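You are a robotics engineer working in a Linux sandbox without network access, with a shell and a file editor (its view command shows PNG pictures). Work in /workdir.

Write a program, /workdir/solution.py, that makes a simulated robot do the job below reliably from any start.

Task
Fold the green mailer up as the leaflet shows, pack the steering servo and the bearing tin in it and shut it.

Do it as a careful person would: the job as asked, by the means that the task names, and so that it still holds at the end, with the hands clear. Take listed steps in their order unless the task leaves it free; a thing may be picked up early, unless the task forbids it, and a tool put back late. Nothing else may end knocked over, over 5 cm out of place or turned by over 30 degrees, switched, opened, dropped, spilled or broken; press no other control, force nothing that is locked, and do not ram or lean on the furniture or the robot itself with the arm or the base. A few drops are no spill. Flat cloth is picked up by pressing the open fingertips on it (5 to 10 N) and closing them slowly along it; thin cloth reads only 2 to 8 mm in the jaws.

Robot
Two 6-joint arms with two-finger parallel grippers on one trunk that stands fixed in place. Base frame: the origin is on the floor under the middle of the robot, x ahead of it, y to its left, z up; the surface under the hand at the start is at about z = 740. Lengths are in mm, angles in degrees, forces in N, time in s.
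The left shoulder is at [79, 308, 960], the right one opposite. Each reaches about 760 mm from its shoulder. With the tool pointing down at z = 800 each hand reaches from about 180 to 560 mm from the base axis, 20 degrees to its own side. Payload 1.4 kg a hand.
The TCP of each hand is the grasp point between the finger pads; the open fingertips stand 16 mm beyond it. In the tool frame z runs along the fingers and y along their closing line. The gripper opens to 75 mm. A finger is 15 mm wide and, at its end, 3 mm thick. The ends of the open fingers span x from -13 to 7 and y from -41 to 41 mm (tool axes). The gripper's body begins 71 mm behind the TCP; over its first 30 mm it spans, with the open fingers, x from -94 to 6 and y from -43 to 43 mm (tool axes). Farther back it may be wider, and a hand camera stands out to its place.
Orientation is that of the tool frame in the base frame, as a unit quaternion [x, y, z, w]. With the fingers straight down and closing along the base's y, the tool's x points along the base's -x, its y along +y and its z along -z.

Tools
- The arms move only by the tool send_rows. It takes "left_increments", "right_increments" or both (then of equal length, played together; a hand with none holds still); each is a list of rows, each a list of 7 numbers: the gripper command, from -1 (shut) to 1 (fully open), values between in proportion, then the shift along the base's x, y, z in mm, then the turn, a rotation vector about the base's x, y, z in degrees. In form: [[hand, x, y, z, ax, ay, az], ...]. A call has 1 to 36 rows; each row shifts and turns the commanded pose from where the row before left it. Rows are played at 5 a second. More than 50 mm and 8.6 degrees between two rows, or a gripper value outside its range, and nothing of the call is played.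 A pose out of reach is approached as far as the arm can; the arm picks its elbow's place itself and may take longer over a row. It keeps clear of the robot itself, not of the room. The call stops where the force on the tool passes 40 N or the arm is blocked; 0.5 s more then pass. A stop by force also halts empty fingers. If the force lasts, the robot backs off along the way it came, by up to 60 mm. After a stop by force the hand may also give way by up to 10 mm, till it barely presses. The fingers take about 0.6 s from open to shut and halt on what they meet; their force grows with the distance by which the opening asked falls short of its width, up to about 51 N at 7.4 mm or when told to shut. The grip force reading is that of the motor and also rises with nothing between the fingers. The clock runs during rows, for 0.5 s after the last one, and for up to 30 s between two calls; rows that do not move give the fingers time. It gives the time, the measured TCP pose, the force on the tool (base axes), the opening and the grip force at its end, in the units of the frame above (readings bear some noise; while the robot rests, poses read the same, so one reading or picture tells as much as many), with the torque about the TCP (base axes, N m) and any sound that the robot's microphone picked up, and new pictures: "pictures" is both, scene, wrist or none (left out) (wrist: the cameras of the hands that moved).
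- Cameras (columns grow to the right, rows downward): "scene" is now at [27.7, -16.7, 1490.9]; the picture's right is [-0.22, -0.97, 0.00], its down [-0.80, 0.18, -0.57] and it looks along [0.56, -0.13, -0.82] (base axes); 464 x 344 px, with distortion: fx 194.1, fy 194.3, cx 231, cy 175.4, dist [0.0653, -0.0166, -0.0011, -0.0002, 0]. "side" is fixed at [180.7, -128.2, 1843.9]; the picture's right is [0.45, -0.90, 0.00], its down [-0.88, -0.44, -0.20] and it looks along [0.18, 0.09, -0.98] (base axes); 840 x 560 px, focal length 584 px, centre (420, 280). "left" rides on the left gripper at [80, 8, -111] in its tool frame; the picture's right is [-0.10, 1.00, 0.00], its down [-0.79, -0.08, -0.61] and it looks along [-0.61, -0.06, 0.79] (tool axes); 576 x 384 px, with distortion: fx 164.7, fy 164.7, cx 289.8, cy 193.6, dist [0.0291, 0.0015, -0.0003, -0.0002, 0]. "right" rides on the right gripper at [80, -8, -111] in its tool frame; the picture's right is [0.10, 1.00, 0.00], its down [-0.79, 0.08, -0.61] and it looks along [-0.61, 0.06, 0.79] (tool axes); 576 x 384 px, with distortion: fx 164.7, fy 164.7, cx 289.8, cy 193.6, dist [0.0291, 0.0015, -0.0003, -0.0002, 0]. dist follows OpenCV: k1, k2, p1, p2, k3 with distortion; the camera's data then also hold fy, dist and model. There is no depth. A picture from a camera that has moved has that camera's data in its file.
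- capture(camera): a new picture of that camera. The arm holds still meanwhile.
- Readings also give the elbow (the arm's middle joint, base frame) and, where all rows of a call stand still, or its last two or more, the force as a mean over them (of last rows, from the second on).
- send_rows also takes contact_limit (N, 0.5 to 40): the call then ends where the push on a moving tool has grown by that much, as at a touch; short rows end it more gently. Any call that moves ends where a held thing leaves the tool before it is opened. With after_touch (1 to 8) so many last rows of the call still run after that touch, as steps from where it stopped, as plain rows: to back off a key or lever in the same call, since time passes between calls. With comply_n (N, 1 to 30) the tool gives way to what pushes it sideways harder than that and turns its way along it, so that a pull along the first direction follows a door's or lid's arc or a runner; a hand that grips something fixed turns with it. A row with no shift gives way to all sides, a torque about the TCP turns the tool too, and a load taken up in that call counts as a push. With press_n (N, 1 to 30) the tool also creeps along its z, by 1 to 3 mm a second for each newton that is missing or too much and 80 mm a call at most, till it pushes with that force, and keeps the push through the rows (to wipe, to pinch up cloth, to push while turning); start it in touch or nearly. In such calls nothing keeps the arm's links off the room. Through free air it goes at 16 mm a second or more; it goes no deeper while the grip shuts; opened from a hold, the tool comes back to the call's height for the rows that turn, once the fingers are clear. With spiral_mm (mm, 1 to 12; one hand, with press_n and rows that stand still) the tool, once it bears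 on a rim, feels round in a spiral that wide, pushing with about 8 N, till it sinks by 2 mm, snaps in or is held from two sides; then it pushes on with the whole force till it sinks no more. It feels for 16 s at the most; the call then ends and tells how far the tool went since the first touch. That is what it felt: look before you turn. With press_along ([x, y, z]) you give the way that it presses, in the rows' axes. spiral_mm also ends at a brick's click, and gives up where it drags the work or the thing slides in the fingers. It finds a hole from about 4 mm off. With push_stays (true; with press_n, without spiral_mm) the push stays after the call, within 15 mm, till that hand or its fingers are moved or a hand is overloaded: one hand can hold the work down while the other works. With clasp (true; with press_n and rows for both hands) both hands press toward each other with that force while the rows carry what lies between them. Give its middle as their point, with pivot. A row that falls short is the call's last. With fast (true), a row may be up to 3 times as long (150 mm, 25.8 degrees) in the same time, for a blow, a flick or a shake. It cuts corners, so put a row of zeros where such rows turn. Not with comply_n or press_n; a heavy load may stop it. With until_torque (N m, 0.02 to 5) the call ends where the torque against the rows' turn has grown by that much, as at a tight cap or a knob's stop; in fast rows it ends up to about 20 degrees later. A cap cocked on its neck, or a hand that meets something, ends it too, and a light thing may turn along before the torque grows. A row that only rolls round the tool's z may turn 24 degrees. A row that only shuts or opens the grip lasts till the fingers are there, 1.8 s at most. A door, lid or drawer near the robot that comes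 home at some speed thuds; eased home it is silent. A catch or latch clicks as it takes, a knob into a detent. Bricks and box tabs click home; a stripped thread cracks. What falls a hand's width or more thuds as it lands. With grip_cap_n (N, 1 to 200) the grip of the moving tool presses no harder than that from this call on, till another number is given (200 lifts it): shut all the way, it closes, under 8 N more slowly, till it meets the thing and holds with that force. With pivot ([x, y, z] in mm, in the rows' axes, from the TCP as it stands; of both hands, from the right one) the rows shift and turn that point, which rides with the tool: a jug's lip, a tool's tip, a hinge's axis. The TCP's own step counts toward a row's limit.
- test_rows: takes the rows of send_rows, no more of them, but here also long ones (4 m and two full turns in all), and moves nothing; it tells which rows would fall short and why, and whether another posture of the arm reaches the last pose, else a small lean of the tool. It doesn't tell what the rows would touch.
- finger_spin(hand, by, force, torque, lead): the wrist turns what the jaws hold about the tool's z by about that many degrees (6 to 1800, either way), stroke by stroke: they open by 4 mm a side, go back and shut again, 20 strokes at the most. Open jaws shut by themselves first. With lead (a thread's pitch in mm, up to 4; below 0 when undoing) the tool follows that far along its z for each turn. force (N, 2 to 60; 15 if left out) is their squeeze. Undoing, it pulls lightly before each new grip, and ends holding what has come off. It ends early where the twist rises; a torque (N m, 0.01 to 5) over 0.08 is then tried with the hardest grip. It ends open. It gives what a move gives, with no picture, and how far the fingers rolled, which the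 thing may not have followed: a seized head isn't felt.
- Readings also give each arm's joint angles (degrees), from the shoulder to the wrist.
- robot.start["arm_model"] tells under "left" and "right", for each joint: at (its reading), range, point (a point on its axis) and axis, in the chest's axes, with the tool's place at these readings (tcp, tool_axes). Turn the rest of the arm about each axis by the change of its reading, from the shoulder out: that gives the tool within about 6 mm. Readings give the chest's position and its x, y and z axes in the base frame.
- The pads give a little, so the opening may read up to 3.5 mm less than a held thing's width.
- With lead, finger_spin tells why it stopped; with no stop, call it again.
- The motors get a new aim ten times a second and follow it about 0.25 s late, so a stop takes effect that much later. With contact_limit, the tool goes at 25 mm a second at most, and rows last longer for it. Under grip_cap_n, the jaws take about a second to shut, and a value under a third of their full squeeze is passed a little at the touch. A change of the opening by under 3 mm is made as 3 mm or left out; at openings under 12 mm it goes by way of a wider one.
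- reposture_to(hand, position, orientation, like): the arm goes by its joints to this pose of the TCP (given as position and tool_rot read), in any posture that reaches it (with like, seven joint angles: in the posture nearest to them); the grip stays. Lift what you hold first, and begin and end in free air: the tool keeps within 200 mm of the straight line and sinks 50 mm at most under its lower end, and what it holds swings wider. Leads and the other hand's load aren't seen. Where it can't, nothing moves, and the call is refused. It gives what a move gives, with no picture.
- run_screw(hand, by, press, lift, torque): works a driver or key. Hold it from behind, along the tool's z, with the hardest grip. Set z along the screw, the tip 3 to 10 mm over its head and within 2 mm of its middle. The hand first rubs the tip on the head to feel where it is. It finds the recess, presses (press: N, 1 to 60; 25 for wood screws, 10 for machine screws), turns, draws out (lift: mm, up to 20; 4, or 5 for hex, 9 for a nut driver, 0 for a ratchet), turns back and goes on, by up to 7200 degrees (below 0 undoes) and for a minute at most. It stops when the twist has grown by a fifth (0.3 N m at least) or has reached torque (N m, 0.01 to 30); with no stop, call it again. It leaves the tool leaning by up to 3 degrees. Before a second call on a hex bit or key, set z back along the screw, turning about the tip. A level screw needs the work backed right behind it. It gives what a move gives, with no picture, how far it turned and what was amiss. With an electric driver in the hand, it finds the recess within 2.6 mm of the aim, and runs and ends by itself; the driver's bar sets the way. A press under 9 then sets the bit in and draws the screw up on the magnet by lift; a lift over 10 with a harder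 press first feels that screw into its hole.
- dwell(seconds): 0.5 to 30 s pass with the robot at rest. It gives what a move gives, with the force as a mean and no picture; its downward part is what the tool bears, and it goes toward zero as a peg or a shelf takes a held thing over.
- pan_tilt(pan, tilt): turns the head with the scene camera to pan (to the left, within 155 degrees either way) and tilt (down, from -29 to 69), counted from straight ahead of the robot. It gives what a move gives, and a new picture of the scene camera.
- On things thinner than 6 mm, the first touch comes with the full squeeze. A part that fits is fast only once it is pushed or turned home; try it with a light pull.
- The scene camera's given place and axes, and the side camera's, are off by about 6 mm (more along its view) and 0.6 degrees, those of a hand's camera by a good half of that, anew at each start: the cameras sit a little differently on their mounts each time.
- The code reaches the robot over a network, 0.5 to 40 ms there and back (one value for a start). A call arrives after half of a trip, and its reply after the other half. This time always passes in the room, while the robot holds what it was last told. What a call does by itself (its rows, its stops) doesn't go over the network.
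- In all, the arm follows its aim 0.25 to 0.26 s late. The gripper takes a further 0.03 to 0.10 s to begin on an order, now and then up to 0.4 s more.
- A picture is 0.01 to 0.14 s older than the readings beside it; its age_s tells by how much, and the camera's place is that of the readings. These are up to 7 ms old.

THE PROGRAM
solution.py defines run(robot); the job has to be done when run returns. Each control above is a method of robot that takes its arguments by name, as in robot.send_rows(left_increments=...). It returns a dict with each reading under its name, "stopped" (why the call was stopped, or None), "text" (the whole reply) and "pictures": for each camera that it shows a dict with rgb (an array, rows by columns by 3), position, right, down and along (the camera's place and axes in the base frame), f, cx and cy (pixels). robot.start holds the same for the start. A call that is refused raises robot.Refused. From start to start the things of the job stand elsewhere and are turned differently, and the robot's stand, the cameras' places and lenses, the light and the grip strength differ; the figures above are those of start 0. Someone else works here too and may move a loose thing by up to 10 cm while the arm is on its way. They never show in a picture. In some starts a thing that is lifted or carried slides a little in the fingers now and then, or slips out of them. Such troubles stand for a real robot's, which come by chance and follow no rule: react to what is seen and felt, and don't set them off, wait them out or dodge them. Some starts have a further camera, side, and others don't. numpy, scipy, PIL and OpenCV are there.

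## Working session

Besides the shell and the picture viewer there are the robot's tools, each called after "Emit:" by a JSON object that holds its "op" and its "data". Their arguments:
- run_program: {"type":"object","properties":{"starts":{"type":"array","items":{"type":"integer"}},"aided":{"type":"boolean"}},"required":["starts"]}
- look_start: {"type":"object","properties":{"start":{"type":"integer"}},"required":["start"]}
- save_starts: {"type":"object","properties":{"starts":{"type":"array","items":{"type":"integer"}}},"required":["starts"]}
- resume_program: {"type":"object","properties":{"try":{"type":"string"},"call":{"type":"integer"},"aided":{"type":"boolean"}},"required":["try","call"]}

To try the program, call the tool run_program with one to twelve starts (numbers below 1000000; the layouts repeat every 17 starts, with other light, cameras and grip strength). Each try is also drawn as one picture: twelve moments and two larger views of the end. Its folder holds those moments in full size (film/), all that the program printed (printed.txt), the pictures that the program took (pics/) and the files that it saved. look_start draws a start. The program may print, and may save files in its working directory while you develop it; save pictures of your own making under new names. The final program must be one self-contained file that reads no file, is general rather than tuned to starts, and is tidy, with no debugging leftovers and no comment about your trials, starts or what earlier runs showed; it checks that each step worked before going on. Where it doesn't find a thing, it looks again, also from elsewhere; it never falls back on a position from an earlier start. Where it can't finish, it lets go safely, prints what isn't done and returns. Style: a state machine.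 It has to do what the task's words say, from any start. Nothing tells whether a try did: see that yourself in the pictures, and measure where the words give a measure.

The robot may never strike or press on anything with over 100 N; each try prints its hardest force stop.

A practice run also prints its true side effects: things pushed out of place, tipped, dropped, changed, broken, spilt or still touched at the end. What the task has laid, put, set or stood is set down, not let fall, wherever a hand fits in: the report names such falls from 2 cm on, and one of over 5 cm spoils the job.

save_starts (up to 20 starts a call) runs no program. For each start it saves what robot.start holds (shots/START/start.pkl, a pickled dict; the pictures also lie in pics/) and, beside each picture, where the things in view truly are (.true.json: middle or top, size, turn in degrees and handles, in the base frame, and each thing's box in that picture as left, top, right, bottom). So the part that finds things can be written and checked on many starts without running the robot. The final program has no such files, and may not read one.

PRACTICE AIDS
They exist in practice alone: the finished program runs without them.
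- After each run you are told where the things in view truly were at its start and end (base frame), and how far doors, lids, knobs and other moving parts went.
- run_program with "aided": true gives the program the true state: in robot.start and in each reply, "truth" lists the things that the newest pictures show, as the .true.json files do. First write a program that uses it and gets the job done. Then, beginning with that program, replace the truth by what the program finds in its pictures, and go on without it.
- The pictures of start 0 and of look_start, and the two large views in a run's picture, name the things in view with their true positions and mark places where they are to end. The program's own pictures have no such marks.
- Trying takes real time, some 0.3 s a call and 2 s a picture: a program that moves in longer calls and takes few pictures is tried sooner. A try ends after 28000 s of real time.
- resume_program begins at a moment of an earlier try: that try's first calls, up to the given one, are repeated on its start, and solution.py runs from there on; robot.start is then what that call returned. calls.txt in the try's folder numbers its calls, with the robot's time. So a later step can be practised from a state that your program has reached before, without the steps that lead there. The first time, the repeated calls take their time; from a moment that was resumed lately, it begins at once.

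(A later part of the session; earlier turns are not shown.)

```bash
cd /workdir && cat src/h_fold.py src/i_lid.py
```

```text
# ------------------------------------------------------------------ steps: folding
# A crease holds stiffly till it cracks, and then springs back by about two fifths. So each one is
# cracked first, then folded far beyond its angle and held there for a while.

class Folding(Layout):
    """The front and back walls, the ears and the rolled side walls."""

    def crack_front(self):
        """Pinches the front wall between its edge and the base, and rocks the hand to bend it up."""
        m, hand = self.mailer, self.lid_side()
        x, axis, inward = -35 * np.sign(m.axes[0, 0]), -m.axes[:, 0], m.axes[:, 1]

        def pinch(angle, gap=0):
            heel = m.to_world([x, np.interp(angle, [12, 25], [-49, -52]), 2.5])
            edge = m.copy(front=angle).point("front", x, -113 - gap)
            return (heel + edge) / 2, frame(toward(np.cross(axis, edge - heel), -EZ), x * m.axes[:, 0]), (heel - edge) / 2

        def rocked(angle):
            tip, tool, to_heel = pinch(angle)
            lift = np.interp(angle, [0, 17, 25, 35], [0, 6, 5, 2.5])
            push = load(-(22 + lift) * EZ, to_heel) + load(lift * turn(axis, angle) @ EZ + 5 * inward, -to_heel)
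            return Way(tip, tool, push=push, rows=1)

        tip, tool, to_heel = pinch(0, 6)
        self.approach(hand, tip + 70 * EZ, tool, 70)
        self.confirm(hand)
        self.descend(hand, tip + 8 * EZ, tool, 20)
        self.go(hand, Way(tip, rows=2), Way(push=load(-7 * EZ, 0.3 * to_heel)), Way(rows=1))
        tip, tool, to_heel = pinch(0)
        self.go(hand, Way(tip, tool, 58, rows=4), Way(rows=2), Way(push=load(-22 * EZ, 0.8 * to_heel) + load(5 * inward), rows=4), grip_cap_n=5)
        self.go(hand, Way(opening=45, rows=1), Way(rows=3), *map(rocked, range(2, 41, 4)), grip_cap_n=15)
        self.go(hand, Way(opening=72, push=RELAXED, rows=4), Way(hand.aimed()[0] + 60 * EZ), grip_cap_n=FULL_GRIP)
        m.angles["front"] = 10

    def fold_front(self):
        m, holder = self.mailer, self.lid_side()
        hand, x = self.other(holder), 40 * np.sign(m.axes[0, 0])
        tool = self.lean(hand, 40, 0, 0)
        self.press(holder, m.to_world([0, 40, CARD]), self.lean(holder, 35, 10, 30), 15)
        self.approach(hand, m.to_world([x, -151, 90]), tool, 0)
        self.descend(hand, m.to_world([x, -125, 6]), tool, 40)
        self.go(hand, Way(m.to_world([x, -98, 4]), rows=4), Way(rows=1))
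        self.go(hand, *[self.behind("front", a, "front", x, -100, tool) for a in np.linspace(15, 148, 30)], Way(rows=2))
        self.rig.wait(20)
        m.angles["front"] = 85
        self.go(hand, *[self.behind("front", a, "front", x, -100, tool, 0) for a in range(140, 59, -8)], Way(m.to_world([x, -110, 90])))
        self.lift_off(holder, 80)

    def crack_back(self):
        """Holds the back wall down and tips the base up by the front wall."""
        m, holder = self.mailer, self.lid_side()
        hand = self.other(holder)
        tool = self.over_front(hand, 0)
        self.press(holder, m.to_world([0, 88, CARD]), self.lean(holder, 48, 9, -8), 18)
        grip = self.grip_front(hand, -24 * np.sign(m.axes[0, 0]), 26, tool, check=False)
        way = self.tipping("back", grip, tool, 0.42)
        self.go(hand, *[way(a, np.interp(a, [0, 16, 28], [0, 3.5, 1.2])) for a in np.arange(2, 41, 2.5)], Way(rows=2))
        self.rig.wait(5)
        self.go(hand, *[way(a, 0) for a in np.linspace(36, 20, 5)], Way(opening=30, rows=3))
        tip, tool = hand.aimed()
        self.rig.move({hand: [hand.eased(tip + 45 * EZ - 15 * m.axes[:, 1], tool)],
                       holder: [Way(push=RELAXED, rows=4), Way(m.to_world([0, 110, 70]))]})
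        return ("raise_back",)

    def raise_back(self):
        """Holds the base down, which lifts the cracked lid, and raises the lid from under its far end."""
        m, hand = self.mailer, self.lid_side()
        holder, far = self.other(hand), np.sign(m.axes[0, 0])

        def way(angle, effort=1):
            return self.behind("back", angle, "tuck", 10 * far, 232, self.lean(hand, np.interp(angle, [25, 70], [50, 55]), 10, 0), effort)

        self.press(holder, m.to_world([15 * far, 22, CARD]), self.lean(holder, 15, 5, 0), 15, check=False)
        self.mailer.angles["back"] = max(m.angles["back"], 10)
        self.observe(hand)
        m = self.mailer
        if m.angles["back"] < 4:
            raise Trouble("the lid still lies flat")
        self.approach(hand, m.to_world([-15 * far, 295, 70]), way(0).tool, 0)
        self.go(hand, Way(m.to_world([-15 * far, 290, 10])), Way(rows=1))
        self.rig.settle([hand])
        self.go(hand, Way(m.to_world([-15 * far, 285, 5])), Way(m.to_world([10 * far, 238, 5]), rows=5), Way(rows=1))
        self.go(hand, *map(way, range(9, 73, 3)), Way(rows=2))
        self.rig.wait(10)
        m.angles["back"] = 34
        self.go(hand, *[way(a, 0) for a in range(67, 26, -5)], Way(m.to_world([-15 * far, 290, 100])))
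        self.lift_off(holder, 100)

    def fold_back(self):
        m, hand, holder = self.mailer, self.left, self.right

        def way(angle, effort=1, gap=0):
            tool = self.lean(hand, 60, np.interp(angle, [40, 90], [8.6, -5.2]), np.interp(angle, [40, 80, 140], [-15, -8, -42]))
            pushing = self.behind("back", angle, "lid", np.interp(angle, [65, 100], [-100, -50]), 172, tool, effort, gap)
            down = -m.copy(back=angle).placements()["back"][0][:, 1]
            return pushing._replace(push=pushing.push + 0.5 * norm(pushing.push) * down)

        start, out = min(m.angles["back"], 65), self.outward(hand)
        self.press(holder, m.to_world([113, -29, CARD]), self.lean(holder, 50, 6, -5), 21)
        first = way(start - 10, 0, 4)
        self.approach(hand, first.tip + 70 * out + 15 * EZ, first.tool, 0)
        self.go(hand, Way(first.tip, rows=5), *map(way, np.arange(start - 6, 151, 4)), Way(rows=2))
        self.rig.wait(20)
        m.angles["back"] = 85
        self.go(hand, *[way(a, 0) for a in range(144, 69, -6)], Way(way(72).tip + 90 * out + 10 * EZ))
        self.lift_off(holder, 50)

    def fold_ears(self, hand, walls):
        m, holder, s, out = self.mailer, self.other(hand), -hand.side, 45 * self.outward(hand)

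        def way(wall, angle, effort=1, gap=0):
            name, y, leans = (wall + "_ear" + hand.mark, *((72, [-20, 5, 17]) if wall == "back" else (-72, [22, 0, -12])))
            tool = self.lean(hand, np.interp(angle, [30, 90], [28, 36]), np.interp(angle, [20, 90, 135], leans), -78)
            return self.behind(name, angle, name, 125 * s, y, tool, effort, gap)

        self.press(holder, m.to_world([-20 * s, 10, CARD]), self.lean(holder, 35, 12, 88), 15)
        for wall in walls:
            first = way(wall, 0, 0, 9)
            if wall == walls[0]:
                self.approach(hand, first.tip + 1.3 * out + 50 * EZ, first.tool, 0)
            self.descend(hand, first.tip + out, first.tool, 10)
            self.go(hand, Way(first.tip, rows=4), Way(rows=1), *[way(wall, a) for a in range(0, 139, 6)], Way(rows=2))
            self.rig.wait(12)
            m.angles[wall + "_ear" + hand.mark] = 84
            self.go(hand, *[way(wall, a, 0) for a in range(130, 59, -10)], Way(way(wall, 60).tip + 1.3 * out + 10 * EZ))
        self.lift_off(holder, 8)

    def make_side(self, hand):
        """Raises a side wall, rolls it over the ears and clicks its tabs into the base."""
        holder, outer = self.other(hand), "outer" + hand.mark
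        tool, cracked = self.lean(holder, 30, 6, 90), self.mailer.angles[outer] > 9
        if not cracked:
            self.press(hand, self.mailer.to_world([-128 * hand.side, -10, CARD]), self.lean(hand, 50, 36, -27), 12)
        grip = self.grip_front(holder, 47 * hand.side, 20, tool, upright=True, check=cracked)
        if not cracked:
            self.crack_side(hand, self.tipping(outer, grip, tool, 0.8))
        self.go(holder, Way(push=-8 * EZ), Way(rows=1))
        self.observe(hand)
        if self.mailer.angles[outer] < 6:
            raise Trouble(f"the {hand.hand} side flap still lies flat")
        if self.mailer.angles["back"] < 82:
            self.right_back(hand)
        self.roll_side(hand)
        self.click_side(hand)
        self.release_front(holder)

    def crack_side(self, hand, way):
        """Tips the box by its front wall while the hand holds its side flap down."""
        m, tipper, s = self.mailer, self.other(hand), -hand.side
        self.go(tipper, *[way(a, np.interp(a, [0, 16, 28], [0, 3, 2])) for a in np.arange(2, 48, 2.5)], Way(rows=2))
        self.rig.wait(6)
        self.go(tipper, *[way(a, 0) for a in np.linspace(43, 24, 5)])
        self.go(hand, Way(push=RELAXED, rows=4), Way(m.to_world([130 * s, -14, 28]), rows=3), Way(rows=1),
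                Way(m.to_world([165 * s, -30, 60]), rows=3), Way(m.to_world([220 * s, -10, 110])))
        self.go(tipper, *[way(a, 0) for a in np.linspace(20, 0, 6)])
        m.angles["outer" + hand.mark] = 14

    def right_back(self, hand):
        """Pushes the back wall upright by a wing, so that the side wall can roll over its ear."""
        m, out, tool = self.mailer, self.outward(hand), self.lean(hand, 55, -5, -10)

        def way(angle, effort, gap=0):
            return self.behind("back", angle, "wing" + hand.mark, -103 * hand.side, 168, tool, effort, gap)

        first = way(min(m.angles["back"], 76) - 6, 0, 3)
        self.approach(hand, first.tip + 60 * out, tool, 0)
        self.go(hand, Way(first.tip, rows=4), *[way(a, 0.3) for a in range(72, 93, 4)], Way(rows=2))
        m.angles["back"] = 86
        self.go(hand, *[way(a, 0) for a in range(88, 75, -4)], Way(way(76, 0).tip + 90 * out))

    def roll_side(self, hand):
        """One finger carries the flap's end up, over and down; the other comes down outside the wall."""
        m, s, out = self.mailer, -hand.side, self.outward(hand)
        outer, top, inner = [name + hand.mark for name in ("outer", "top", "inner")]

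        def way(a):
            rolled = m.copy(**{outer: min(a, 91), top: np.clip(a - 91, 0, 90), inner: max(a - 181, 0)})
            tool = self.lean(hand, np.interp(a, [30, 90, 165, 200, 240], [50, 42, 35, 15, 0]),
                             np.interp(a, [25, 70], [8, 30]), np.interp(a, [90, 200], [-10, 0]))
            normal, across = rolled.normal(inner), toward(tool[:, 1], out)
            pad = rolled.point(inner, 197 * s, -8) - normal * (6 * abs(tool[:, 0] @ normal) + max(0, -3 * across @ normal))
            pad[2] = max(pad[2] - np.interp(a, [215, 240, 255], [0, 4, 0]), TABLE + 6 + stand_off(tool, EZ))
            room = (92.2 + np.interp(a, [180, 215, 245, 270], [14, 8, 6, 0]) - s * m.to_own(pad)[0]) / (across @ out)
            opening = np.interp(a, [45, 95], [0, 72]) if a < 150 else np.clip(room, 0, 72)
            force = np.interp(a, [10, 90, 112, 125, 180], [0.3, 1, 3.5, 1.8, 2.5]) * normal
            if a > 181:
                force = np.interp(a, [180, 200, 215, 240], [2.5, 4, 2.5, 0]) * normal * EZ
            return Way(pad + across * opening / 2, tool, opening, force, rows=1)

        start = min(m.angles[outer], 60)
        first = way(start - 7)
        self.approach(hand, first.tip + 50 * out + 70 * EZ, first.tool, first.opening)
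        self.go(hand, Way(first.tip + 45 * out + 4 * EZ), Way(first.tip + 38 * out, rows=2))
        self.go(hand, Way(first.tip, rows=5), Way(rows=1))
        for angles in (np.linspace(start - 3, 90, 22), np.linspace(95, 165, 15), np.linspace(169, 200, 9), np.linspace(206, 245, 8)):
            self.go(hand, *map(way, angles), Way(rows=2))
        m.angles.update({name + hand.mark: angle for name, angle in LOCKED.items()}, front=89, back=89)

    def click_side(self, hand):
        """Squeezes the double wall, then slides down it with an ever lighter grip till its tabs click."""
        m, tool = self.mailer, self.lean(hand, 0, 30, 0)

        def astride(width, height, opening, push=0):
            return Way(m.to_world([-hand.side * (92.2 - width / 2), -8, height]), tool, opening, -push * EZ, rows=2)

        self.rig.heard = ""
        self.go(hand, astride(28, 22, 28), astride(20, 22, 20), astride(10, 22, 0), Way(rows=5), grip_cap_n=FULL_GRIP)
        for grip in (8, 12, 5):
            self.go(hand, astride(10, 22, 0, 1.5 * grip), astride(10, 12, 0, 2 * grip)._replace(rows=6), Way(rows=2), grip_cap_n=grip)
            if self.rig.heard.count("click") >= 2:
                break
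            self.go(hand, astride(10, 14, 0), astride(14, 14, 14), astride(14, 22, 14), astride(10, 22, 0), Way(rows=3))
        if "click" in self.rig.heard:
            self.locked.add(hand)
        self.go(hand, astride(10, 22, 0), astride(10, 24, 35), Way(rows=2))
        clear = hand.aimed()[0] + 62 * EZ - 15 * m.axes[:, 1]
        self.go(hand, Way(clear), Way(clear + 110 * self.outward(hand) + 18 * EZ, self.lean(hand, 15, 15, 0)), grip_cap_n=FULL_GRIP)


# ------------------------------------------------------------------ steps: the lid

TUCK_FOLD = 122  # how far the tuck flap is bent while the lid comes down


def cradle(mailer, flap, x, y, tool, gap):
    """A waypoint with one finger on the outer face of a flap of the lid and the other gap behind the lid."""
    normal, lid = mailer.normal(flap), mailer.normal("lid")
    across = toward(tool[:, 1], -lid)
    pad = mailer.point(flap, x, y) - normal * (6 * abs(tool[:, 0] @ normal) + max(0, -3 * across @ normal))
    opening = min(60, ((pad - mailer.point("lid", 0, 113)) @ lid + gap + 6 * abs(tool[:, 0] @ lid)) / -(across @ lid))
    return Way(pad + across * opening / 2, tool, opening, rows=1)


class Closing(Folding):
    """The wings, the tuck flap and the lid."""

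    def fold_wing(self, hand):
        """Pinches a wing against the lid."""
        m, holder, out = self.mailer, self.other(hand), self.outward(hand)
        wing, tool = "wing" + hand.mark, self.lean(hand, 58, 0, 90)

        def way(angle, effort=1):
            folded = m.copy(**{wing: angle})
            force = effort * np.interp(angle, [0, 15, 30, 110, 130], [0, 4, 2, 3, 0]) * folded.normal(wing)
            gap = np.interp(angle, [0, 85, 110, 130], [45, 20, 10, 0])
            return cradle(folded, wing, -115 * hand.side, 174, tool, gap)._replace(push=force)

        self.press(holder, m.to_world([0, -8, CARD]), self.lean(holder, 30, 10, 90), 15)
        first = way(-14, 0)
        self.approach(hand, first.tip + 70 * out + vec(-40, 0, 20), tool, first.opening)
        self.go(hand, Way(first.tip + 50 * out), Way(first.tip, rows=4), Way(rows=1))
        for angles in (range(-8, 41, 4), range(46, 107, 6), np.linspace(111, 151, 9)):
            self.go(hand, *map(way, angles), Way(rows=2))
        self.rig.wait(15)
        m.angles[wing] = 87
        self.go(hand, *[way(a, 0) for a in range(143, 69, -12)], Way(way(71).tip + 70 * out + 10 * EZ))
        self.go(holder, Way(push=RELAXED, rows=3), Way(m.to_world([0, -33, 80])))

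    def beside_lid(self, hand, angle):
        """Tool axes for reaching in from the side to the lid's end, rolled by that angle with the lid."""
        return turn(self.mailer.axes[:, 0], angle) @ self.lean(hand, 53, 0, 90)

    def crack_tuck(self):
        """Takes the tuck flap by its faces and twists it forward."""
        m, hand, holder = self.mailer, self.right, self.left

        def way(angle, effort=1):
            bent = m.copy(lid=m.angles["lid"] + effort * np.interp(angle, [0, 15, 40, 80], [0, 2, -2, -8]), tuck=angle)
            tool = self.beside_lid(hand, bent.angles["back"] - 90 + bent.angles["lid"] + angle)
            push = np.interp(angle, [0, 15, 80], [0, 1.5, 3]) * m.axes[:, 1] - np.interp(angle, [0, 8], [0, 3]) * EZ
            return Way(bent.point("tuck", 48, 250, CARD / 2), tool, push=effort * push, rows=1)

        self.grip_front(holder, -53, 20, self.lean(holder, 27, 0, 90), opening=25)
        self.go(holder, Way(push=-5 * EZ), Way(rows=1))
        first = way(m.angles["tuck"], 0)
        self.approach(hand, first.tip + 80 * self.outward(hand) + vec(-40, 0, 35), first.tool, 40)
        self.go(hand, Way(first.tip - 40 * first.tool[:, 2]), Way(first.tip, rows=4), Way(opening=0, rows=2), Way(rows=3))
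        if not 1 < hand.width < 9:
            raise Trouble("the tuck flap isn't in the jaws")
        self.go(hand, *map(way, np.arange(m.angles["tuck"] + 4, 79, 4)), Way(rows=2))
        self.rig.wait(6)
        last, m.angles["tuck"] = way(42, 0), 38
        self.go(hand, *[way(a, 0) for a in (64, 57, 49, 42)], Way(opening=25, rows=2), Way(last.tip - 55 * last.tool[:, 2]))
        self.release_front(holder)

    def shut(self):
        """One hand bends the tuck flap in, the other takes it over and lowers the lid, the first presses it home."""
        self.fork_tuck(self.right)
        self.lower_lid(self.left)
        self.press_lid(self.right, self.left)

    def fork_tuck(self, hand):
        """Bends the tuck flap down with one finger on its face and the other before its edge."""
        m = self.mailer
        lid, start = m.angles["lid"], m.angles["tuck"]

        def way(angle, lower, force, slack):
            bent, lag = m.copy(lid=lid + lower, tuck=angle), np.interp(angle, [40, 90, TUCK_FOLD], [62, 66, 80])
            tool, flap = self.beside_lid(hand, m.angles["back"] - 90 + lid + lower + angle - lag), bent.placements()["tuck"][0]
            opening = 23 * np.sin(np.radians(lag)) + 3 * np.cos(np.radians(lag)) + slack
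            pad = bent.point("tuck", -42 * hand.side, 247.5) - flap[:, 2] * 6 * abs(tool[:, 0] @ flap[:, 2])
            push = force * unit(np.interp(angle, [80, 115], [0.15, 0.3]) * m.axes[:, 1] - EZ)
            return Way(pad + toward(tool[:, 1], flap[:, 1]) * opening / 2, tool, opening, push, rows=1)

        def bending(angle):
            lower = np.interp(angle - start, [0, 8, 60], [2, 6, 5])
            return way(angle, lower, np.interp(angle - start, [0, 10, 36, 62, 84], [1, 2.5, 3.4, 3.8, 4.6]), 1.5)

        first = way(start, 0, 0, 9)
        up = toward(unit(np.cross(m.axes[:, 0], first.tool[:, 1])), EZ)
        self.approach(hand, first.tip + 35 * up + 90 * self.outward(hand), first.tool, first.opening)
        self.confirm(hand)
        self.go(hand, Way(first.tip + 35 * up), Way(first.tip + 8 * up, rows=4), Way(rows=1))
        self.rig.settle([hand])
        for angles in np.array_split(np.linspace(start, TUCK_FOLD, 22), 5):
            self.go(hand, *map(bending, angles), Way(rows=2))
        m.angles.update(tuck=TUCK_FOLD, lid=lid + 5)

    def lower_lid(self, hand):
        """Takes the bent flap and the lid between the fingers and carries them down till the flap is in the box."""
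        m, helper, out = self.mailer, self.other(hand), self.outward(hand)

        def way(lid):
            lowered = m.copy(lid=lid)
            push = np.interp(lid, [3, 15, 25], [0, 1, 0]) * lowered.normal("lid") - np.interp(lid, [18, 35, 55], [6, 3, 2]) * EZ
            return cradle(lowered, "tuck", -45 * hand.side, 253, self.beside_lid(hand, 0.87 * lid - 22), 0)._replace(push=push)

        first = way(m.angles["lid"])
        up = toward(unit(np.cross(m.axes[:, 0], first.tool[:, 1])), EZ)
        self.approach(hand, first.tip + 70 * out + 45 * up, first.tool, first.opening + 24)
        self.go(hand, Way(first.tip + 10 * out + 36 * up), Way(first.tip, rows=4), Way(rows=1))
        self.rig.settle([hand])
        self.go(hand, Way(opening=first.opening, rows=4), Way(push=-3 * EZ, rows=2))
        (tip, tool), normal = helper.aimed(), m.normal("tuck")
        self.go(helper, Way(push=RELAXED, rows=2), Way(tip - 18 * normal, rows=3),
                Way(tip - 40 * normal - 110 * out, turn(m.axes[:, 0], -30) @ tool))
        for angles in (np.linspace(m.angles["lid"] + 6, 30, 8), np.linspace(34, 54, 6), np.linspace(57, 68, 4)):
            self.go(hand, *map(way, angles), Way(rows=2))
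        m.angles["lid"] = 68

    def press_lid(self, hand, carrier=None):
        """Presses the lid down flat; a hand that carries it lets go once it is held."""
        m, tool, start = self.mailer, self.lean(hand, 50, 0, 90), self.mailer.angles["lid"]

        def way(angle, effort):
            return self.behind("lid", angle, "lid", -35 * hand.side, 180, tool, effort)

        first = way(start - 8, 0)
        self.go(hand, Way(first.tip + 60 * self.outward(hand) + 50 * EZ, tool, 0), Way(first.tip, rows=4), way(start - 4, 1), way(start, 1), Way(rows=1))
        if carrier:
            (tip, axes), out = carrier.aimed(), self.outward(carrier)
            self.go(carrier, Way(opening=carrier.opening + 12, push=RELAXED, rows=3),
                    Way(tip + 45 * out - 10 * axes[:, 2], opening=carrier.opening + 16, rows=5),
                    Way(tip + 110 * out - 10 * axes[:, 2] + 20 * EZ, turn(m.axes[:, 0], -15) @ axes))
        self.go(hand, *[way(a, 2) for a in np.linspace(start + 2, 90, 8)], Way(push=-10 * EZ), Way(rows=2))
        self.rig.wait(15)
        m.angles.update(lid=90, tuck=90)
        self.lift_off(hand, 60)
```

```bash
cd /workdir && cat src/j_pack.py src/k_job.py src/z_run.py
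```

```text
# ------------------------------------------------------------------ steps: the things

GRIP_HEIGHT = 7.5  # of the fingertips over what a thing lies on


class Packing(Closing):
    """Finding the things, putting them out of the way, and putting them in the box."""

    def seek(self, thing):
        """Looks over the table with the scene camera, then with each hand's."""
        self.park(*self.hands)
        if thing.spot(self.rig.survey(), vec(450, 0), 600, 4):
            return
        for hand in self.hands:
            for x, y in ((380, 400), (450, 260), (300, 230)):
                self.go(hand, hand.eased(vec(x, y * hand.side, TABLE + 200), posture(hand.side, 10, 0, 30), 0), Way(rows=2), pace=40)
                if thing.spot(self.rig.look(hand), vec(x + 100, (y - 100) * hand.side), 250, 3):
                    return
            self.park(hand)
        raise Trouble(f"the {thing.name} isn't in sight")

    def grasp_on(self, hand, thing):
        """The best waypoint for taking the thing across its width, the fingers sloping by 35 degrees."""
        ways = [turn(EZ, thing.yaw + a) @ EX for a in (range(0, 360, 15) if thing.round else (0, 180))]
        away = (thing.place - self.mailer.origin) / max(norm(thing.place - self.mailer.origin), 1)
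        near = np.interp(norm(thing.place - self.mailer.origin), [200, 350], [1.5, 0.2])
        for way in sorted(ways, key=lambda way: way @ (near * away - EX)):
            grasp = Way(thing.place + way + GRIP_HEIGHT * EZ, frame(0.7 * way - EZ, -way), 70)
            above = grasp._replace(tip=grasp.tip + 80 * EZ)
            if hand.reaches([grasp, above], 8) and (above.tip + above.tool @ CAMERA)[0] > STAND + 60:
                return grasp
        raise Trouble(f"the {thing.name} is out of reach")

    def pick(self, thing):
        """Looks at the thing from just above till it lies as aimed at, and takes it. Gives the hand."""
        hand = self.left if thing.place[1] > self.mailer.origin[1] else self.right
        grasp = self.grasp_on(hand, thing)
        self.approach(hand, grasp.tip + 90 * EZ, grasp.tool, grasp.opening)
        for _ in range(5):
            self.go(hand, Way(grasp.tip + 42 * EZ, grasp.tool), Way(rows=1))
            self.rig.settle([hand])
            view, aimed = self.rig.look(hand), grasp
            if not (thing.spot(view, thing.place, 130, 2) and thing.spot(view, thing.place, 10, 1)):
                raise Trouble(f"the {thing.name} isn't where it was seen")
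            grasp = self.grasp_on(hand, thing)
            if norm(grasp.tip - aimed.tip) < 6 and norm(to_rotvec(grasp.tool @ aimed.tool.T)) < 16:
                break
        else:
            raise Trouble(f"the {thing.name} doesn't lie still")
        self.go(hand, Way(grasp.tip + 24 * EZ, grasp.tool, rows=3), Way(grasp.tip, rows=4), Way(rows=1))
        self.held = hand, thing, grasp
        self.carry(Way(opening=0, rows=2), Way(rows=5), grip_cap_n=20)
        return hand

    def carry(self, *ways, **options):
        """Moves the hand that holds a thing and checks that it still does."""
        hand, thing, _ = self.held
        self.go(hand, *ways, **options)
        if not thing.width - 12 < hand.width < thing.width + 14:
            self.held, thing.place = None, None
            raise Trouble(f"the {thing.name} isn't in the jaws")

    def set_down(self, tip):
        """Lowers the held thing onto what lies under it, lets go and rises."""
        hand, thing, _ = self.held
        self.carry(Way(tip - EZ, rows=4), Way(rows=1))
        self.held, thing.place = None, vec(*tip[:2], TABLE)
        thing.yaw = np.degrees(np.arctan2(*hand.aimed()[1][1::-1, 0]))
        self.go(hand, Way(opening=hand.width + 10, rows=1), Way(rows=3))
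        self.go(hand, Way(tip + 30 * EZ), Way(tip + 75 * EZ), grip_cap_n=FULL_GRIP)

    def clear(self, thing):
        """Carries a thing, just over the table, to a free place at the side."""
        hand = self.pick(thing)
        grid, room = self.table.grid, self.table.room
        astray = np.maximum(0, 70 - room) * 5 + np.maximum(0, 450 - hand.side * grid[..., 1]) * 8
        astray += 0.3 * norm(grid - vec(405, 460 * hand.side, TABLE), axis=2) + 3 * np.maximum(0, abs(grid[..., 0] - 430) - 35)
        spot = grid[np.unravel_index(astray.argmin(), astray.shape)] + GRIP_HEIGHT * EZ
        self.carry(Way(hand.aimed()[0] + 12 * EZ, rows=3), Way(spot + 12 * EZ, posture(hand.side, 0, 35, 0)), Way(rows=1))
        self.set_down(spot)

    def is_packed(self, thing):
        return len(self.locked) == 2 and thing.place is not None and (abs(self.mailer.to_own(thing.place)[:2]) < (80, 52)).all()

    def pack(self, thing):
        m, hand = self.mailer, self.pick(thing)
        s, taken = -hand.side, [m.to_own(other.place)[0] for other in self.things if self.is_packed(other)]
        x, steep = 28 * (-np.sign(taken[0]) if taken else s), self.lean(hand, 0, 21, 0)
        beside, over, spot = m.to_world([190 * s, -45, 98]), m.to_world([x, -45, 98]), m.to_world([x, 3, CARD + GRIP_HEIGHT])
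        tip, _ = hand.aimed()
        rise = 14 if s * m.to_own(tip)[0] > 190 else 86
        self.carry(Way(tip + rise * EZ, rows=4), Way(beside * vec(1, 1, 0) + vec(25, 0, tip[2] + rise), self.lean(hand, 0, 35, 0)))
        self.carry(Way(beside, steep), Way(rows=1))
        self.confirm(hand)
        self.carry(Way(over), Way(rows=1), Way(m.to_world([x, -10, 78]), self.lean(hand, -4, 35, 0)), Way(spot + 18 * EZ), Way(rows=1), pace=15)
        self.rig.settle([hand], 2.5)
        self.set_down(spot)
        self.go(hand, Way(over, steep), Way(beside))

    def put_back(self):
        """Sets a held thing down where it was taken from."""
        hand, _, grasp = self.held
        tip, _ = hand.aimed()
        self.carry(Way(vec(*tip[:2], TABLE + 92)), Way(vec(*grasp.tip[:2], TABLE + 92)), Way(grasp.tip + 20 * EZ, grasp.tool))
        self.set_down(grasp.tip)


# ------------------------------------------------------------------ the state machine

class Job(Packing):
    """Each state is a method with its arguments. INSPECT picks the next step from what it sees;
    a step leads back to INSPECT, or to RECOVER if it meets with trouble."""

    TRIES = {"learn": 4, "slide": 10, "spin": 5, "crack_front": 8, "shift": 10, "seek": 8, "inspect": 150, "recover": 25}

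    def __init__(self, robot):
        super().__init__(robot)
        self.state, self.tries = ("learn",), Counter()

    def run(self):
        while self.state[0] not in ("done", "give_up"):
            self.state = self.step(*self.state)
        self.finish()

    def step(self, name, *arguments):
        key = (name, *[a for a in arguments if isinstance(a, (Hand, Thing))])
        self.tries[key] += 1
        if self.tries[key] > self.TRIES.get(name, 4):
            return "give_up", name
        try:
            return getattr(self, name)(*arguments) or ("inspect",)
        except (Trouble, self.rig.robot.Refused) as trouble:
            print(f"{name}: {trouble}")
            return ("recover",)

    def let_go(self):
        """Sets down what is held, opens the jaws and gets the hands clear."""
        if self.held:
            self.put_back()
        self.rig.move({hand: [Way(push=RELAXED), Way(opening=min(hand.width + 14, 75) if hand.width > 1 else 0, rows=3)]
                       for hand in self.hands}, grip_cap_n=FULL_GRIP)
        self.park(*self.hands)

    def finish(self):
        for _ in range(4):
            try:
                self.let_go()
                break
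            except (Trouble, self.rig.robot.Refused) as trouble:
                print(f"letting go: {trouble}")
        if self.state[0] == "done":
            print("The mailer is folded, packed and shut.")
            return
        undone = ["folding the box"] * (len(self.locked) < 2)
        undone += [f"packing the {thing.name}" for thing in self.things if not self.is_packed(thing)]
        print(f"Gave up at the step {self.state[1]}. Not done: {', '.join(undone + ['shutting the lid'])}.")

    def recover(self):
        """Lets go and finds the mailer again from afar."""
        self.upset = True
        self.let_go()
        if self.table is None:
            return ("learn",)
        self.mailer = search_place(self.mailer, [self.rig.survey()])
        return ("inspect",)

    def inspect(self):
        scene = self.observe(*self.hands)
        if self.mailer.angles["lid"] < 20:
            for thing in filter(self.is_packed, self.things):
                thing.spot(scene, self.mailer.origin, 75, 2, 0.2)
        return self.next_flat() or self.next_wall() or self.next_lid() or ("done",)

    def off(self, goal, distance, angle):
        return norm(goal.origin - self.mailer.origin) > distance or abs(wrap(goal.yaw - self.mailer.yaw)) > angle

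    def short_of(self, crease, good, enough, *key):
        """Whether a crease needs more folding: below good at first, below enough after two tries."""
        return self.mailer.angles[crease] < (good if self.tries[key] < 2 else enough)

    def next_flat(self):
        """The steps for which the mailer lies sideways."""
        angles = self.mailer.angles
        if angles["back"] > 22:
            return None
        for thing in self.things:
            if thing.place is None:
                return "seek", thing
            if abs(thing.place[1]) < 405:
                return "clear", thing
        goal = self.sideways()
        if angles["front"] < 45 and self.off(goal, 20, 180):
            return ("slide",)
        if angles["front"] < 45 and self.off(goal, np.inf, 7):
            return ("spin",)
        if angles["front"] < 6:
            return ("crack_front",)
        if self.short_of("front", 78, 70, "fold_front"):
            return ("fold_front",)
        if angles["back"] > 5:
            return ("raise_back",)
        return ("shift", goal) if self.off(goal, 30, 10) else ("crack_back",)

    def next_wall(self):
        """The steps that make the box, with its lid at the back."""
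        angles = self.mailer.angles
        if len(self.locked) == 2:
            return None
        bare = all(angles[name] < 45 for name in CREASES if "ear" in name)
        if bare and self.short_of("back", 78, 68, "fold_back"):
            goal = self.work_place(-90, 355, 245)
            return ("shift", goal) if self.off(goal, 18, 6) else ("fold_back",)
        goal = self.work_place(-90, 400, 170)
        if self.off(goal, 15, 5):
            return "shift", goal
        open_sides = [hand for hand in (self.right, self.left) if hand not in self.locked]
        for hand in open_sides:
            walls = [wall for wall in ("back", "front") if self.short_of(f"{wall}_ear{hand.mark}", 68, 55, "fold_ears", hand)]
            if walls:
                return "fold_ears", hand, walls
        return "make_side", open_sides[0]

    def next_lid(self):
        """Packing and shutting."""
        angles = self.mailer.angles
        if angles["lid"] > 55:
            return ("press_lid", self.right) if angles["lid"] < 85 else None
        goal = self.work_place(-90, 400, 170)
        if self.off(goal, 20, 6):
            return "shift", goal
        for hand in (self.right, self.left):
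            if self.short_of("wing" + hand.mark, 80, 70, "fold_wing", hand):
                return "fold_wing", hand
        for thing in self.things:
            if thing.place is None:
                return "seek", thing
            if not self.is_packed(thing):
                return "pack", thing
        return ("crack_tuck",) if angles["tuck"] < 28 else ("shut",)


def run(robot):
    Job(robot).run()
```

```bash
cd /workdir && cat src/d_sight.py
```

```text
# ------------------------------------------------------------------ seeing

def washed(brightness):
    """How much of its colour a camera leaves to something this bright."""
    return np.interp(brightness, [215, 235, 255], [1, 0.8, 0.4]).astype(np.float32)


class View:
    """A picture with its camera."""

    def __init__(self, picture):
        self.position = np.array(picture["position"], float)
        self.axes = Rotation.from_matrix(np.transpose([picture[k] for k in ("right", "down", "along")])).as_matrix()
        self.focal = vec(picture["f"], picture.get("fy", picture["f"]))
        self.centre = vec(picture["cx"], picture["cy"])
        self.dist = np.array(picture.get("dist", np.zeros(5)), float)
        self.rgb = picture["rgb"].astype(np.float32)
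        self.size = vec(*self.rgb.shape[1::-1])
        red, green, blue = cv2.split(cv2.GaussianBlur(self.rgb, (0, 0), 0.8))
        total = red + green + blue + 25
        self.red = self.rgb[..., 0].copy()
        self.green, self.warm = (green - np.maximum(red, blue)) / total, (red - blue) / total
        tint = self.warm / washed(green)
        woody = (self.green < 0.01) & (tint > 0.06) & (total > 200)
        spots = level_grid((320, 580), (-500, 500), TABLE, 10)
        columns, rows = self.project(spots[self.shows(spots)]).astype(int).T
        wood = np.transpose([tint[rows, columns], green[rows, columns]])[woody[rows, columns]]
        wood_tint, wood_light = np.median(wood, 0) if len(wood) else (0.13, 170)
        self.pallor = wood_tint * washed(cv2.blur(green, (25, 25))) - self.warm
        self.light = green / wood_light  # this and pallor are against the table's wood
        self.card = self.green > 0.025
        self.wood = (abs(self.green + 0.055) < 0.065) & (tint > wood_tint - 0.045) & (self.light > 0.35)
        self.evidence = np.select([self.card, self.wood, self.light > 0.45], [1, -1, -0.5], 0).astype(np.float32)

    def ignore(self, decoys):
        """Takes green at these pixels for no sign of the mailer."""
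        self.evidence[decoys & self.card] = 0

    def project(self, points):
        own = (points - self.position) @ self.axes
        flat = own[..., :2] / np.maximum(own[..., 2:], 5)
        r2 = np.minimum((flat * flat).sum(-1, keepdims=True), 6)
        k1, k2, p1, p2, _ = self.dist
        bent = flat * (1 + k1 * r2 + k2 * r2 * r2 + 2 * (flat @ vec(p2, p1))[..., None]) + r2 * vec(p2, p1)
        return np.clip(bent * self.focal + self.centre, -4000, 4000)

    def shows(self, points, margin=3):
        pixels = self.project(points)
        own = (points - self.position) @ self.axes
        inside = ((pixels > margin) & (pixels < self.size - 1 - margin)).all(-1)
        return inside & (own[..., 2] > 20) & (np.hypot(own[..., 0], own[..., 1]) < 2.2 * own[..., 2])

    def gradient(self, points, normals):
        """Pixels that each point's image moves along its normal for a millimetre along x, y and z."""
        here = self.project(points)
        return np.stack([((self.project(points + 0.1 * e) - here) * normals).sum(1) * 10 for e in np.eye(3)], 1)


def sample(image, pixels):
    return cv2.remap(image, pixels.astype(np.float32), None, cv2.INTER_LINEAR, borderValue=0)


def cover(mailer, view):
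    """The pixels that the mailer covers, at twice the picture's size."""
    mask = np.zeros((int(view.size[1] * 2), int(view.size[0] * 2)), np.uint8)
    for name, (rot, shift) in mailer.placements().items():
        faces = [view.project((OUTLINES[name] + z * EZ) @ rot.T + shift) for z in (0, CARD)]
        a, b = [np.round((face * 2 + 0.5) * 8).astype(np.int32) for face in faces]
        for polygon in [a, b, *np.stack([a, np.roll(a, 1, 0), np.roll(b, 1, 0), b], 1)]:
            cv2.fillPoly(mask, [polygon], 255, shift=3)
    return mask


def decoys_in(view, mailer):
    """Where the view shows green that isn't the mailer, such as the leaflet's drawings."""
    own = cv2.dilate(cover(mailer, view), np.ones((11, 11)))[::2, ::2] > 0
    return cv2.dilate((view.card & ~own).astype(np.uint8), np.ones((3, 3))) > 0


def silhouette(mailer, view):
    """Points on the mailer's outline in the picture: panel, place, pixel and outward normal."""
    mask, found = cover(mailer, view), []
    for index, (name, (rot, shift)) in enumerate(mailer.placements().items()):
        points, tangents = EDGES[name]
        low, tangents = points @ rot.T + shift, tangents @ rot.T
        high = low + CARD * rot[:, 2]
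        at_low, at_high = view.project(low), view.project(high)
        normals = (view.project(low + 0.5 * tangents) - at_low)[:, ::-1] * [1, -1]
        normals /= norm(normals, axis=1, keepdims=True) + 1e-9
        outward = view.project(low + 0.5 * np.cross(tangents, rot[:, 2])) - at_low
        normals *= np.sign((outward * normals).sum(1, keepdims=True))
        upper = ((at_high - at_low) * normals).sum(1, keepdims=True) > 0
        places, pixels = np.where(upper, high, low), np.where(upper, at_high, at_low)
        beyond = pixels[:, None] + normals[:, None] * vec(1.2, 2.5, 4)[:, None]
        keep = view.shows(places) & (sample(mask, beyond * 2 + 0.5) < 60).all(1)
        found.append((np.full(keep.sum(), index), places[keep], pixels[keep], normals[keep]))
    return [np.concatenate(part) for part in zip(*found)]


def find_outline(view, pixels, normals, reach):
    """How far along each normal green card gives way to something lighter, and whether it does."""
    steps = np.arange(-reach - 3, reach + 3.01, 0.5)
    line = pixels[:, None] + normals[:, None] * steps[:, None]
    evidence, red = sample(view.evidence, line), sample(view.red, line)
    card, table = evidence > 0.5, evidence < -0.4
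    c = np.arange(6, len(steps) - 6)
    rise = red[:, c + 1] - red[:, c - 1]
    edge = (card[:, c - 6] | card[:, c - 4]) & table[:, c + 4] & table[:, c + 6]
    edge &= (rise >= np.roll(rise, 1, 1)) & (rise >= np.roll(rise, -1, 1))
    edge &= (rise > 0.2 * (red[:, c + 5] - red[:, c - 5])) & (red[:, c + 5] > 1.25 * red[:, c - 5])
    nearest = c[np.where(edge, abs(steps[c]), 1e3).argmin(1)]
    window = red[np.arange(len(pixels))[:, None], nearest[:, None] + np.arange(-5, 6)]
    dark, light = window[:, :2].mean(1, keepdims=True), window[:, -2:].mean(1, keepdims=True)
    share = np.clip((window[:, 2:-2] - dark) / np.maximum(light - dark, 1), 0, 1)
    return steps[nearest] + 1.75 - 0.5 * share.sum(1), edge.any(1)


def robust_step(jacobian, misses, scale, spread, drift):
    """A Gauss-Newton step that discounts outliers. The unknowns are already drift from their expected values."""
    prior, step = np.diag(1 / spread**2), np.zeros(len(spread))
    for widen in (3, 1, 1, 1, 1):
        weights = 0.25 / (scale**2 + ((misses - jacobian @ step) / widen) ** 2)
        information = jacobian.T @ (jacobian * weights[:, None]) + prior
        step = np.linalg.solve(information, jacobian.T @ (weights * misses) - prior @ drift)
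    return step, information


def place_camera(mailer, view, reaches, shift, tilt):
    """Moves the view's camera, by about shift and tilt, till the mailer's outline fits. Gives the covariance, or None."""
    position, axes, drift, spread = view.position, view.axes, np.zeros(7), np.repeat([shift, tilt, 0.3], [3, 3, 1])
    for reach in reaches:
        _, places, pixels, normals = silhouette(mailer, view)
        if len(places) < 60:
            return None
        misses, seen = find_outline(view, pixels, normals, reach)
        places, misses = places[seen], misses[seen] - drift[6]
        gradient = view.gradient(places, normals[seen])
        jacobian = np.hstack([-gradient, -np.radians(np.cross(places - view.position, gradient)), np.ones((len(places), 1))])
        step, information = robust_step(jacobian, misses, max(0.5, reach / 6), spread, drift)
        drift += step
        view.position, view.axes = position + drift[:3], from_rotvec(drift[3:6]) @ axes
    if (abs(misses - jacobian @ step) < 0.7).sum() < max(100, 0.7 * len(misses)):
        return None
    return np.linalg.inv(information)[:6, :6]


def levers(mailer, panels, places, creases):
    """How each place moves with the mailer's x, y and yaw and with each of these creases."""
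    moves = [np.broadcast_to(EX, places.shape), np.broadcast_to(EY, places.shape), np.radians(np.cross(EZ, places - mailer.origin))]
    for name in creases:
        point, axis = mailer.crease(name)
        carried = np.array([name in lineage(other) for other in NAMES])[panels]
        moves.append(np.radians(np.cross(axis, places - point)) * carried[:, None])
    return np.stack(moves, 2)


def track(mailer, views, creases=(), reaches=(20, 14, 10, 6, 4, 3, 3)):
    """Fits the mailer's place and the angles of these creases to the views."""
    own = 3 + len(creases)
    spread = np.concatenate([vec(15, 15, 6), np.full(len(creases), 15.0)] + [vec(0.7, 0.7, 0.7, 0.15, 0.15, 0.15, 0.3)] * len(views))
    drift, fitted = np.zeros(len(spread)), mailer
    for reach in reaches:
        blocks, all_misses = [], []
        for i, view in enumerate(views):
            panels, places, pixels, normals = silhouette(fitted, view)
            if not len(places):
                continue
            misses, seen = find_outline(view, pixels, normals, reach)
            panels, places, gradient = panels[seen], places[seen], view.gradient(places[seen], normals[seen])
            block, camera = np.zeros((len(places), len(spread))), slice(own + 7 * i, own + 7 * i + 7)
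            block[:, :own] = (gradient[:, None] @ levers(fitted, panels, places, creases))[:, 0]
            block[:, camera] = np.hstack([-gradient, -np.radians(np.cross(places - view.position, gradient)), np.ones((len(places), 1))])
            blocks.append(block)
            all_misses.append(misses[seen] - block[:, camera] @ drift[camera])
        step, information = robust_step(np.vstack(blocks), np.concatenate(all_misses), max(0.5, reach / 6), spread, drift)
        drift += step
        fitted = Mailer(mailer.origin + vec(*drift[:2], 0), mailer.yaw + drift[2], mailer.angles)
        for name, change in zip(creases, drift[3:]):
            fitted.angles[name] = np.clip(fitted.angles[name] + change, -8, 100)
    return fitted


def agreement(mailer, views):
    """Square millimetres of card that the views show where this mailer would be, less what they show else."""
    outlines, total = mailer.outlines(), 0
    points, cuts = np.vstack(outlines), np.cumsum([len(outline) for outline in outlines])[:-1]
    for view in views:
        mask = np.zeros(view.evidence.shape, np.uint8)
        for polygon in np.split(np.round(view.project(points) * 8).astype(np.int32), cuts):
            cv2.fillPoly(mask, [polygon], 1, shift=3)
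        pixel = 1.2 * (view.position[2] - TABLE) / view.focal[0]
        total += cv2.mean(view.evidence, mask)[0] * cv2.countNonZero(mask) * pixel**2
    return total


def search_place(mailer, views):
    """Shifts and turns the mailer, by ever smaller steps, while it agrees better with the views."""
    score = agreement(mailer, views)
    for step in (32, 16, 8, 4, 2):
        for _ in range(12):
            options = [mailer.moved(*(sign * step * e)) for e in np.diag([1, 1, 0.4]) for sign in (1, -1)]
            scores = [agreement(option, views) for option in options]
            if max(scores) <= score:
                break
            mailer, score = options[np.argmax(scores)], max(scores)
    return mailer


def search_creases(mailer, views, creases):
    """Tries these creases at every angle. Each keeps its angle unless another agrees clearly better."""
    expected = mailer.angles
    for name in creases * 2:
        options = [mailer] + [mailer.copy(**{name: angle}) for angle in range(0, 91, 6)]
        doubt = 70 if mailer.is_raised(name) else 200
        mailer = max(options, key=lambda m: agreement(m, views) - doubt * abs(m.angles[name] - expected[name]) ** 0.5)
    return mailer


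def recognise(guesses, views, doubtful, fixed):
    """The mailer as the views show it, from the best of these guesses. Doubtful creases may be at any angle."""
    found = [search_place(search_creases(search_place(guess, views), views, doubtful), views) for guess in guesses]
    best = found[np.argmax([agreement(mailer, views) - 400 * rank for rank, mailer in enumerate(found)])]
    free = [name for name in CREASES if best.is_raised(name) and name not in fixed and "top" not in name]
    return track(best, views, free, (8, 6, 4, 3, 3))


def share_seen(mailer, views):
    """Of what the views show where the mailer is meant to be, how much is card rather than table."""
    masks = [cv2.erode(cover(mailer, view), np.ones((5, 5)))[::2, ::2] > 0 for view in views]
    card = sum(view.card[mask].sum() for view, mask in zip(views, masks))
    return card / (card + sum(view.wood[mask].sum() for view, mask in zip(views, masks)) + 50)


def top_view(view, image, grid):
    """The image laid out on a level grid of places."""
    return sample(image.astype(np.float32), np.where(view.shows(grid, 0)[..., None], view.project(grid), -9))


def level_grid(xs, ys, height, pitch):
    return np.stack(np.meshgrid(np.arange(*xs, pitch), np.arange(*ys, pitch), [height], indexing="ij"), -1)[:, :, 0]


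def stencil(outlines, pitch, half):
    """A square grid, half cells from its middle to each side, that is 1 within the outlines."""
    shape = np.zeros((2 * half + 1,) * 2, np.uint8)
    for outline in outlines:
        cv2.fillPoly(shape, [np.round((outline[:, 1::-1] / pitch + half) * 8).astype(np.int32)], 1, shift=3)
    return shape


def find_blank(view):
    """The flat blank's rough place, and how well it matches, up to 1."""
    pitch, half = 5, 62
    grid = level_grid(*FIELD, TABLE + CARD, pitch)
    plan = np.pad(top_view(view, 1.0 * view.card - view.wood, grid), half)
    best = (-np.inf,)
    for yaw in range(-180, 180, 3):
        shape = stencil(Mailer([0, 0, 0], yaw).outlines(), pitch, half)
        pattern = (2.0 * shape - cv2.dilate(shape, np.ones((7, 7)))).astype(np.float32)
        _, score, _, (column, row) = cv2.minMaxLoc(cv2.matchTemplate(plan, pattern, cv2.TM_CCORR))
        best = max(best, (score / abs(pattern).sum(), yaw, row, column))
    score, yaw, row, column = best
    return Mailer(grid[row, column] - CARD * EZ, yaw), score


class Table:
    """Where the table's top is free: from near to far in its middle, and by how much around each place."""

    def __init__(self, view, mailer, things):
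        pitch = 5
        self.grid = level_grid(*FIELD, TABLE, pitch)
        blank = cv2.dilate(cover(mailer, view), np.ones((13, 13)))[::2, ::2] > 0
        free = top_view(view, view.wood | blank, self.grid) > 0.5
        for place in [thing.place for thing in things if thing.place is not None]:
            free |= norm(self.grid - place, axis=2) < 55
        free = cv2.medianBlur(free.astype(np.uint8), 5)
        self.room = cv2.distanceTransform(free, cv2.DIST_L2, 3) * pitch
        xs, taken = self.grid[:, 0, 0], free[:, abs(self.grid[0, :, 1]) < 180].mean(1) < 0.9
        middle = mailer.origin[0] + 70
        self.near, self.far = xs[taken & (xs < middle)].max(initial=0), xs[taken & (xs > middle)].min(initial=xs[-1])


class Thing:
    """A thing to be packed. Its solid is given by points around its middle, lying with its length along x."""

    def __init__(self, name, solid, width, round_):
        self.name, self.solid, self.width, self.round = name, np.array(solid, float), width, round_
        self.place, self.yaw, self.match = None, 0.0, 0.0

    def marks(self, view):
        """Two maps of the picture: where it looks like the thing, and where it shows the thing's own sign."""
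        if self.round:
            pale = np.clip((view.pallor - 0.02) / 0.03, 0, 1) * ~view.card
            return pale * (view.light > 0.3), pale * (view.light > 0.5)
        dark = np.clip((0.7 - view.light) / 0.25, 0, 1) * ~view.card
        return dark, (view.green < -0.13) & (view.warm > 0.15)

    def spot(self, view, around, span, pitch, enough=0.42):
        """Looks for the thing within span of a place, and tells whether it is there. If not, its place is unknown."""
        half, middle = int(56 / pitch), vec(*around[:2], TABLE + self.solid[:, 2].mean())
        across = vec(-1, 1) * (span + half * pitch)
        grid = level_grid(middle[0] + across, middle[1] + across, middle[2], pitch)
        like, sign, ground = [top_view(view, image, grid) for image in (*self.marks(view), view.wood | view.card)]
        best = (-np.inf,)
        for yaw in [0] if self.round else range(0, 180, 4):
            rays = self.solid @ turn(EZ, yaw).T + vec(*middle[:2], TABLE) - view.position
            shadow = (view.position + rays * (middle - view.position)[2] / rays[:, 2:] - middle)[:, :2]
            inside = stencil([cv2.convexHull(shadow.astype(np.float32))[:, 0]], pitch, half)
            away = cv2.distanceTransform(1 - inside, cv2.DIST_L2, 3) * pitch
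            rim, ring = (away > 0) & (away < 10), (away > 14) & (away < 26)
            means = [cv2.matchTemplate(image, (zone / zone.sum()).astype(np.float32), cv2.TM_CCORR)
                     for image, zone in ((like, inside), (like, rim), (sign, inside), (ground, ring))]
            match = (means[0] - means[1]) * np.minimum(means[2] / 0.08, 1) * np.minimum(means[3] + 0.1, 1) ** 3
            _, score, _, (column, row) = cv2.minMaxLoc(match)
            best = max(best, (score, yaw, row, column))
        self.match, self.yaw, row, column = best
        self.place = vec(*grid[row + half, column + half, :2], TABLE) if self.match > enough else None
        return self.place is not None


def things_to_pack():
    servo = [(x, y, z) for x in (-21, 21) for y in (-14, 14) for z in (0, 20)]
    tin = [(23 * np.cos(a), 23 * np.sin(a), 16) for a in np.radians(range(0, 360, 15))]
    return [Thing("steering servo", servo, 30, False), Thing("bearing tin", tin, 47, True)]
```

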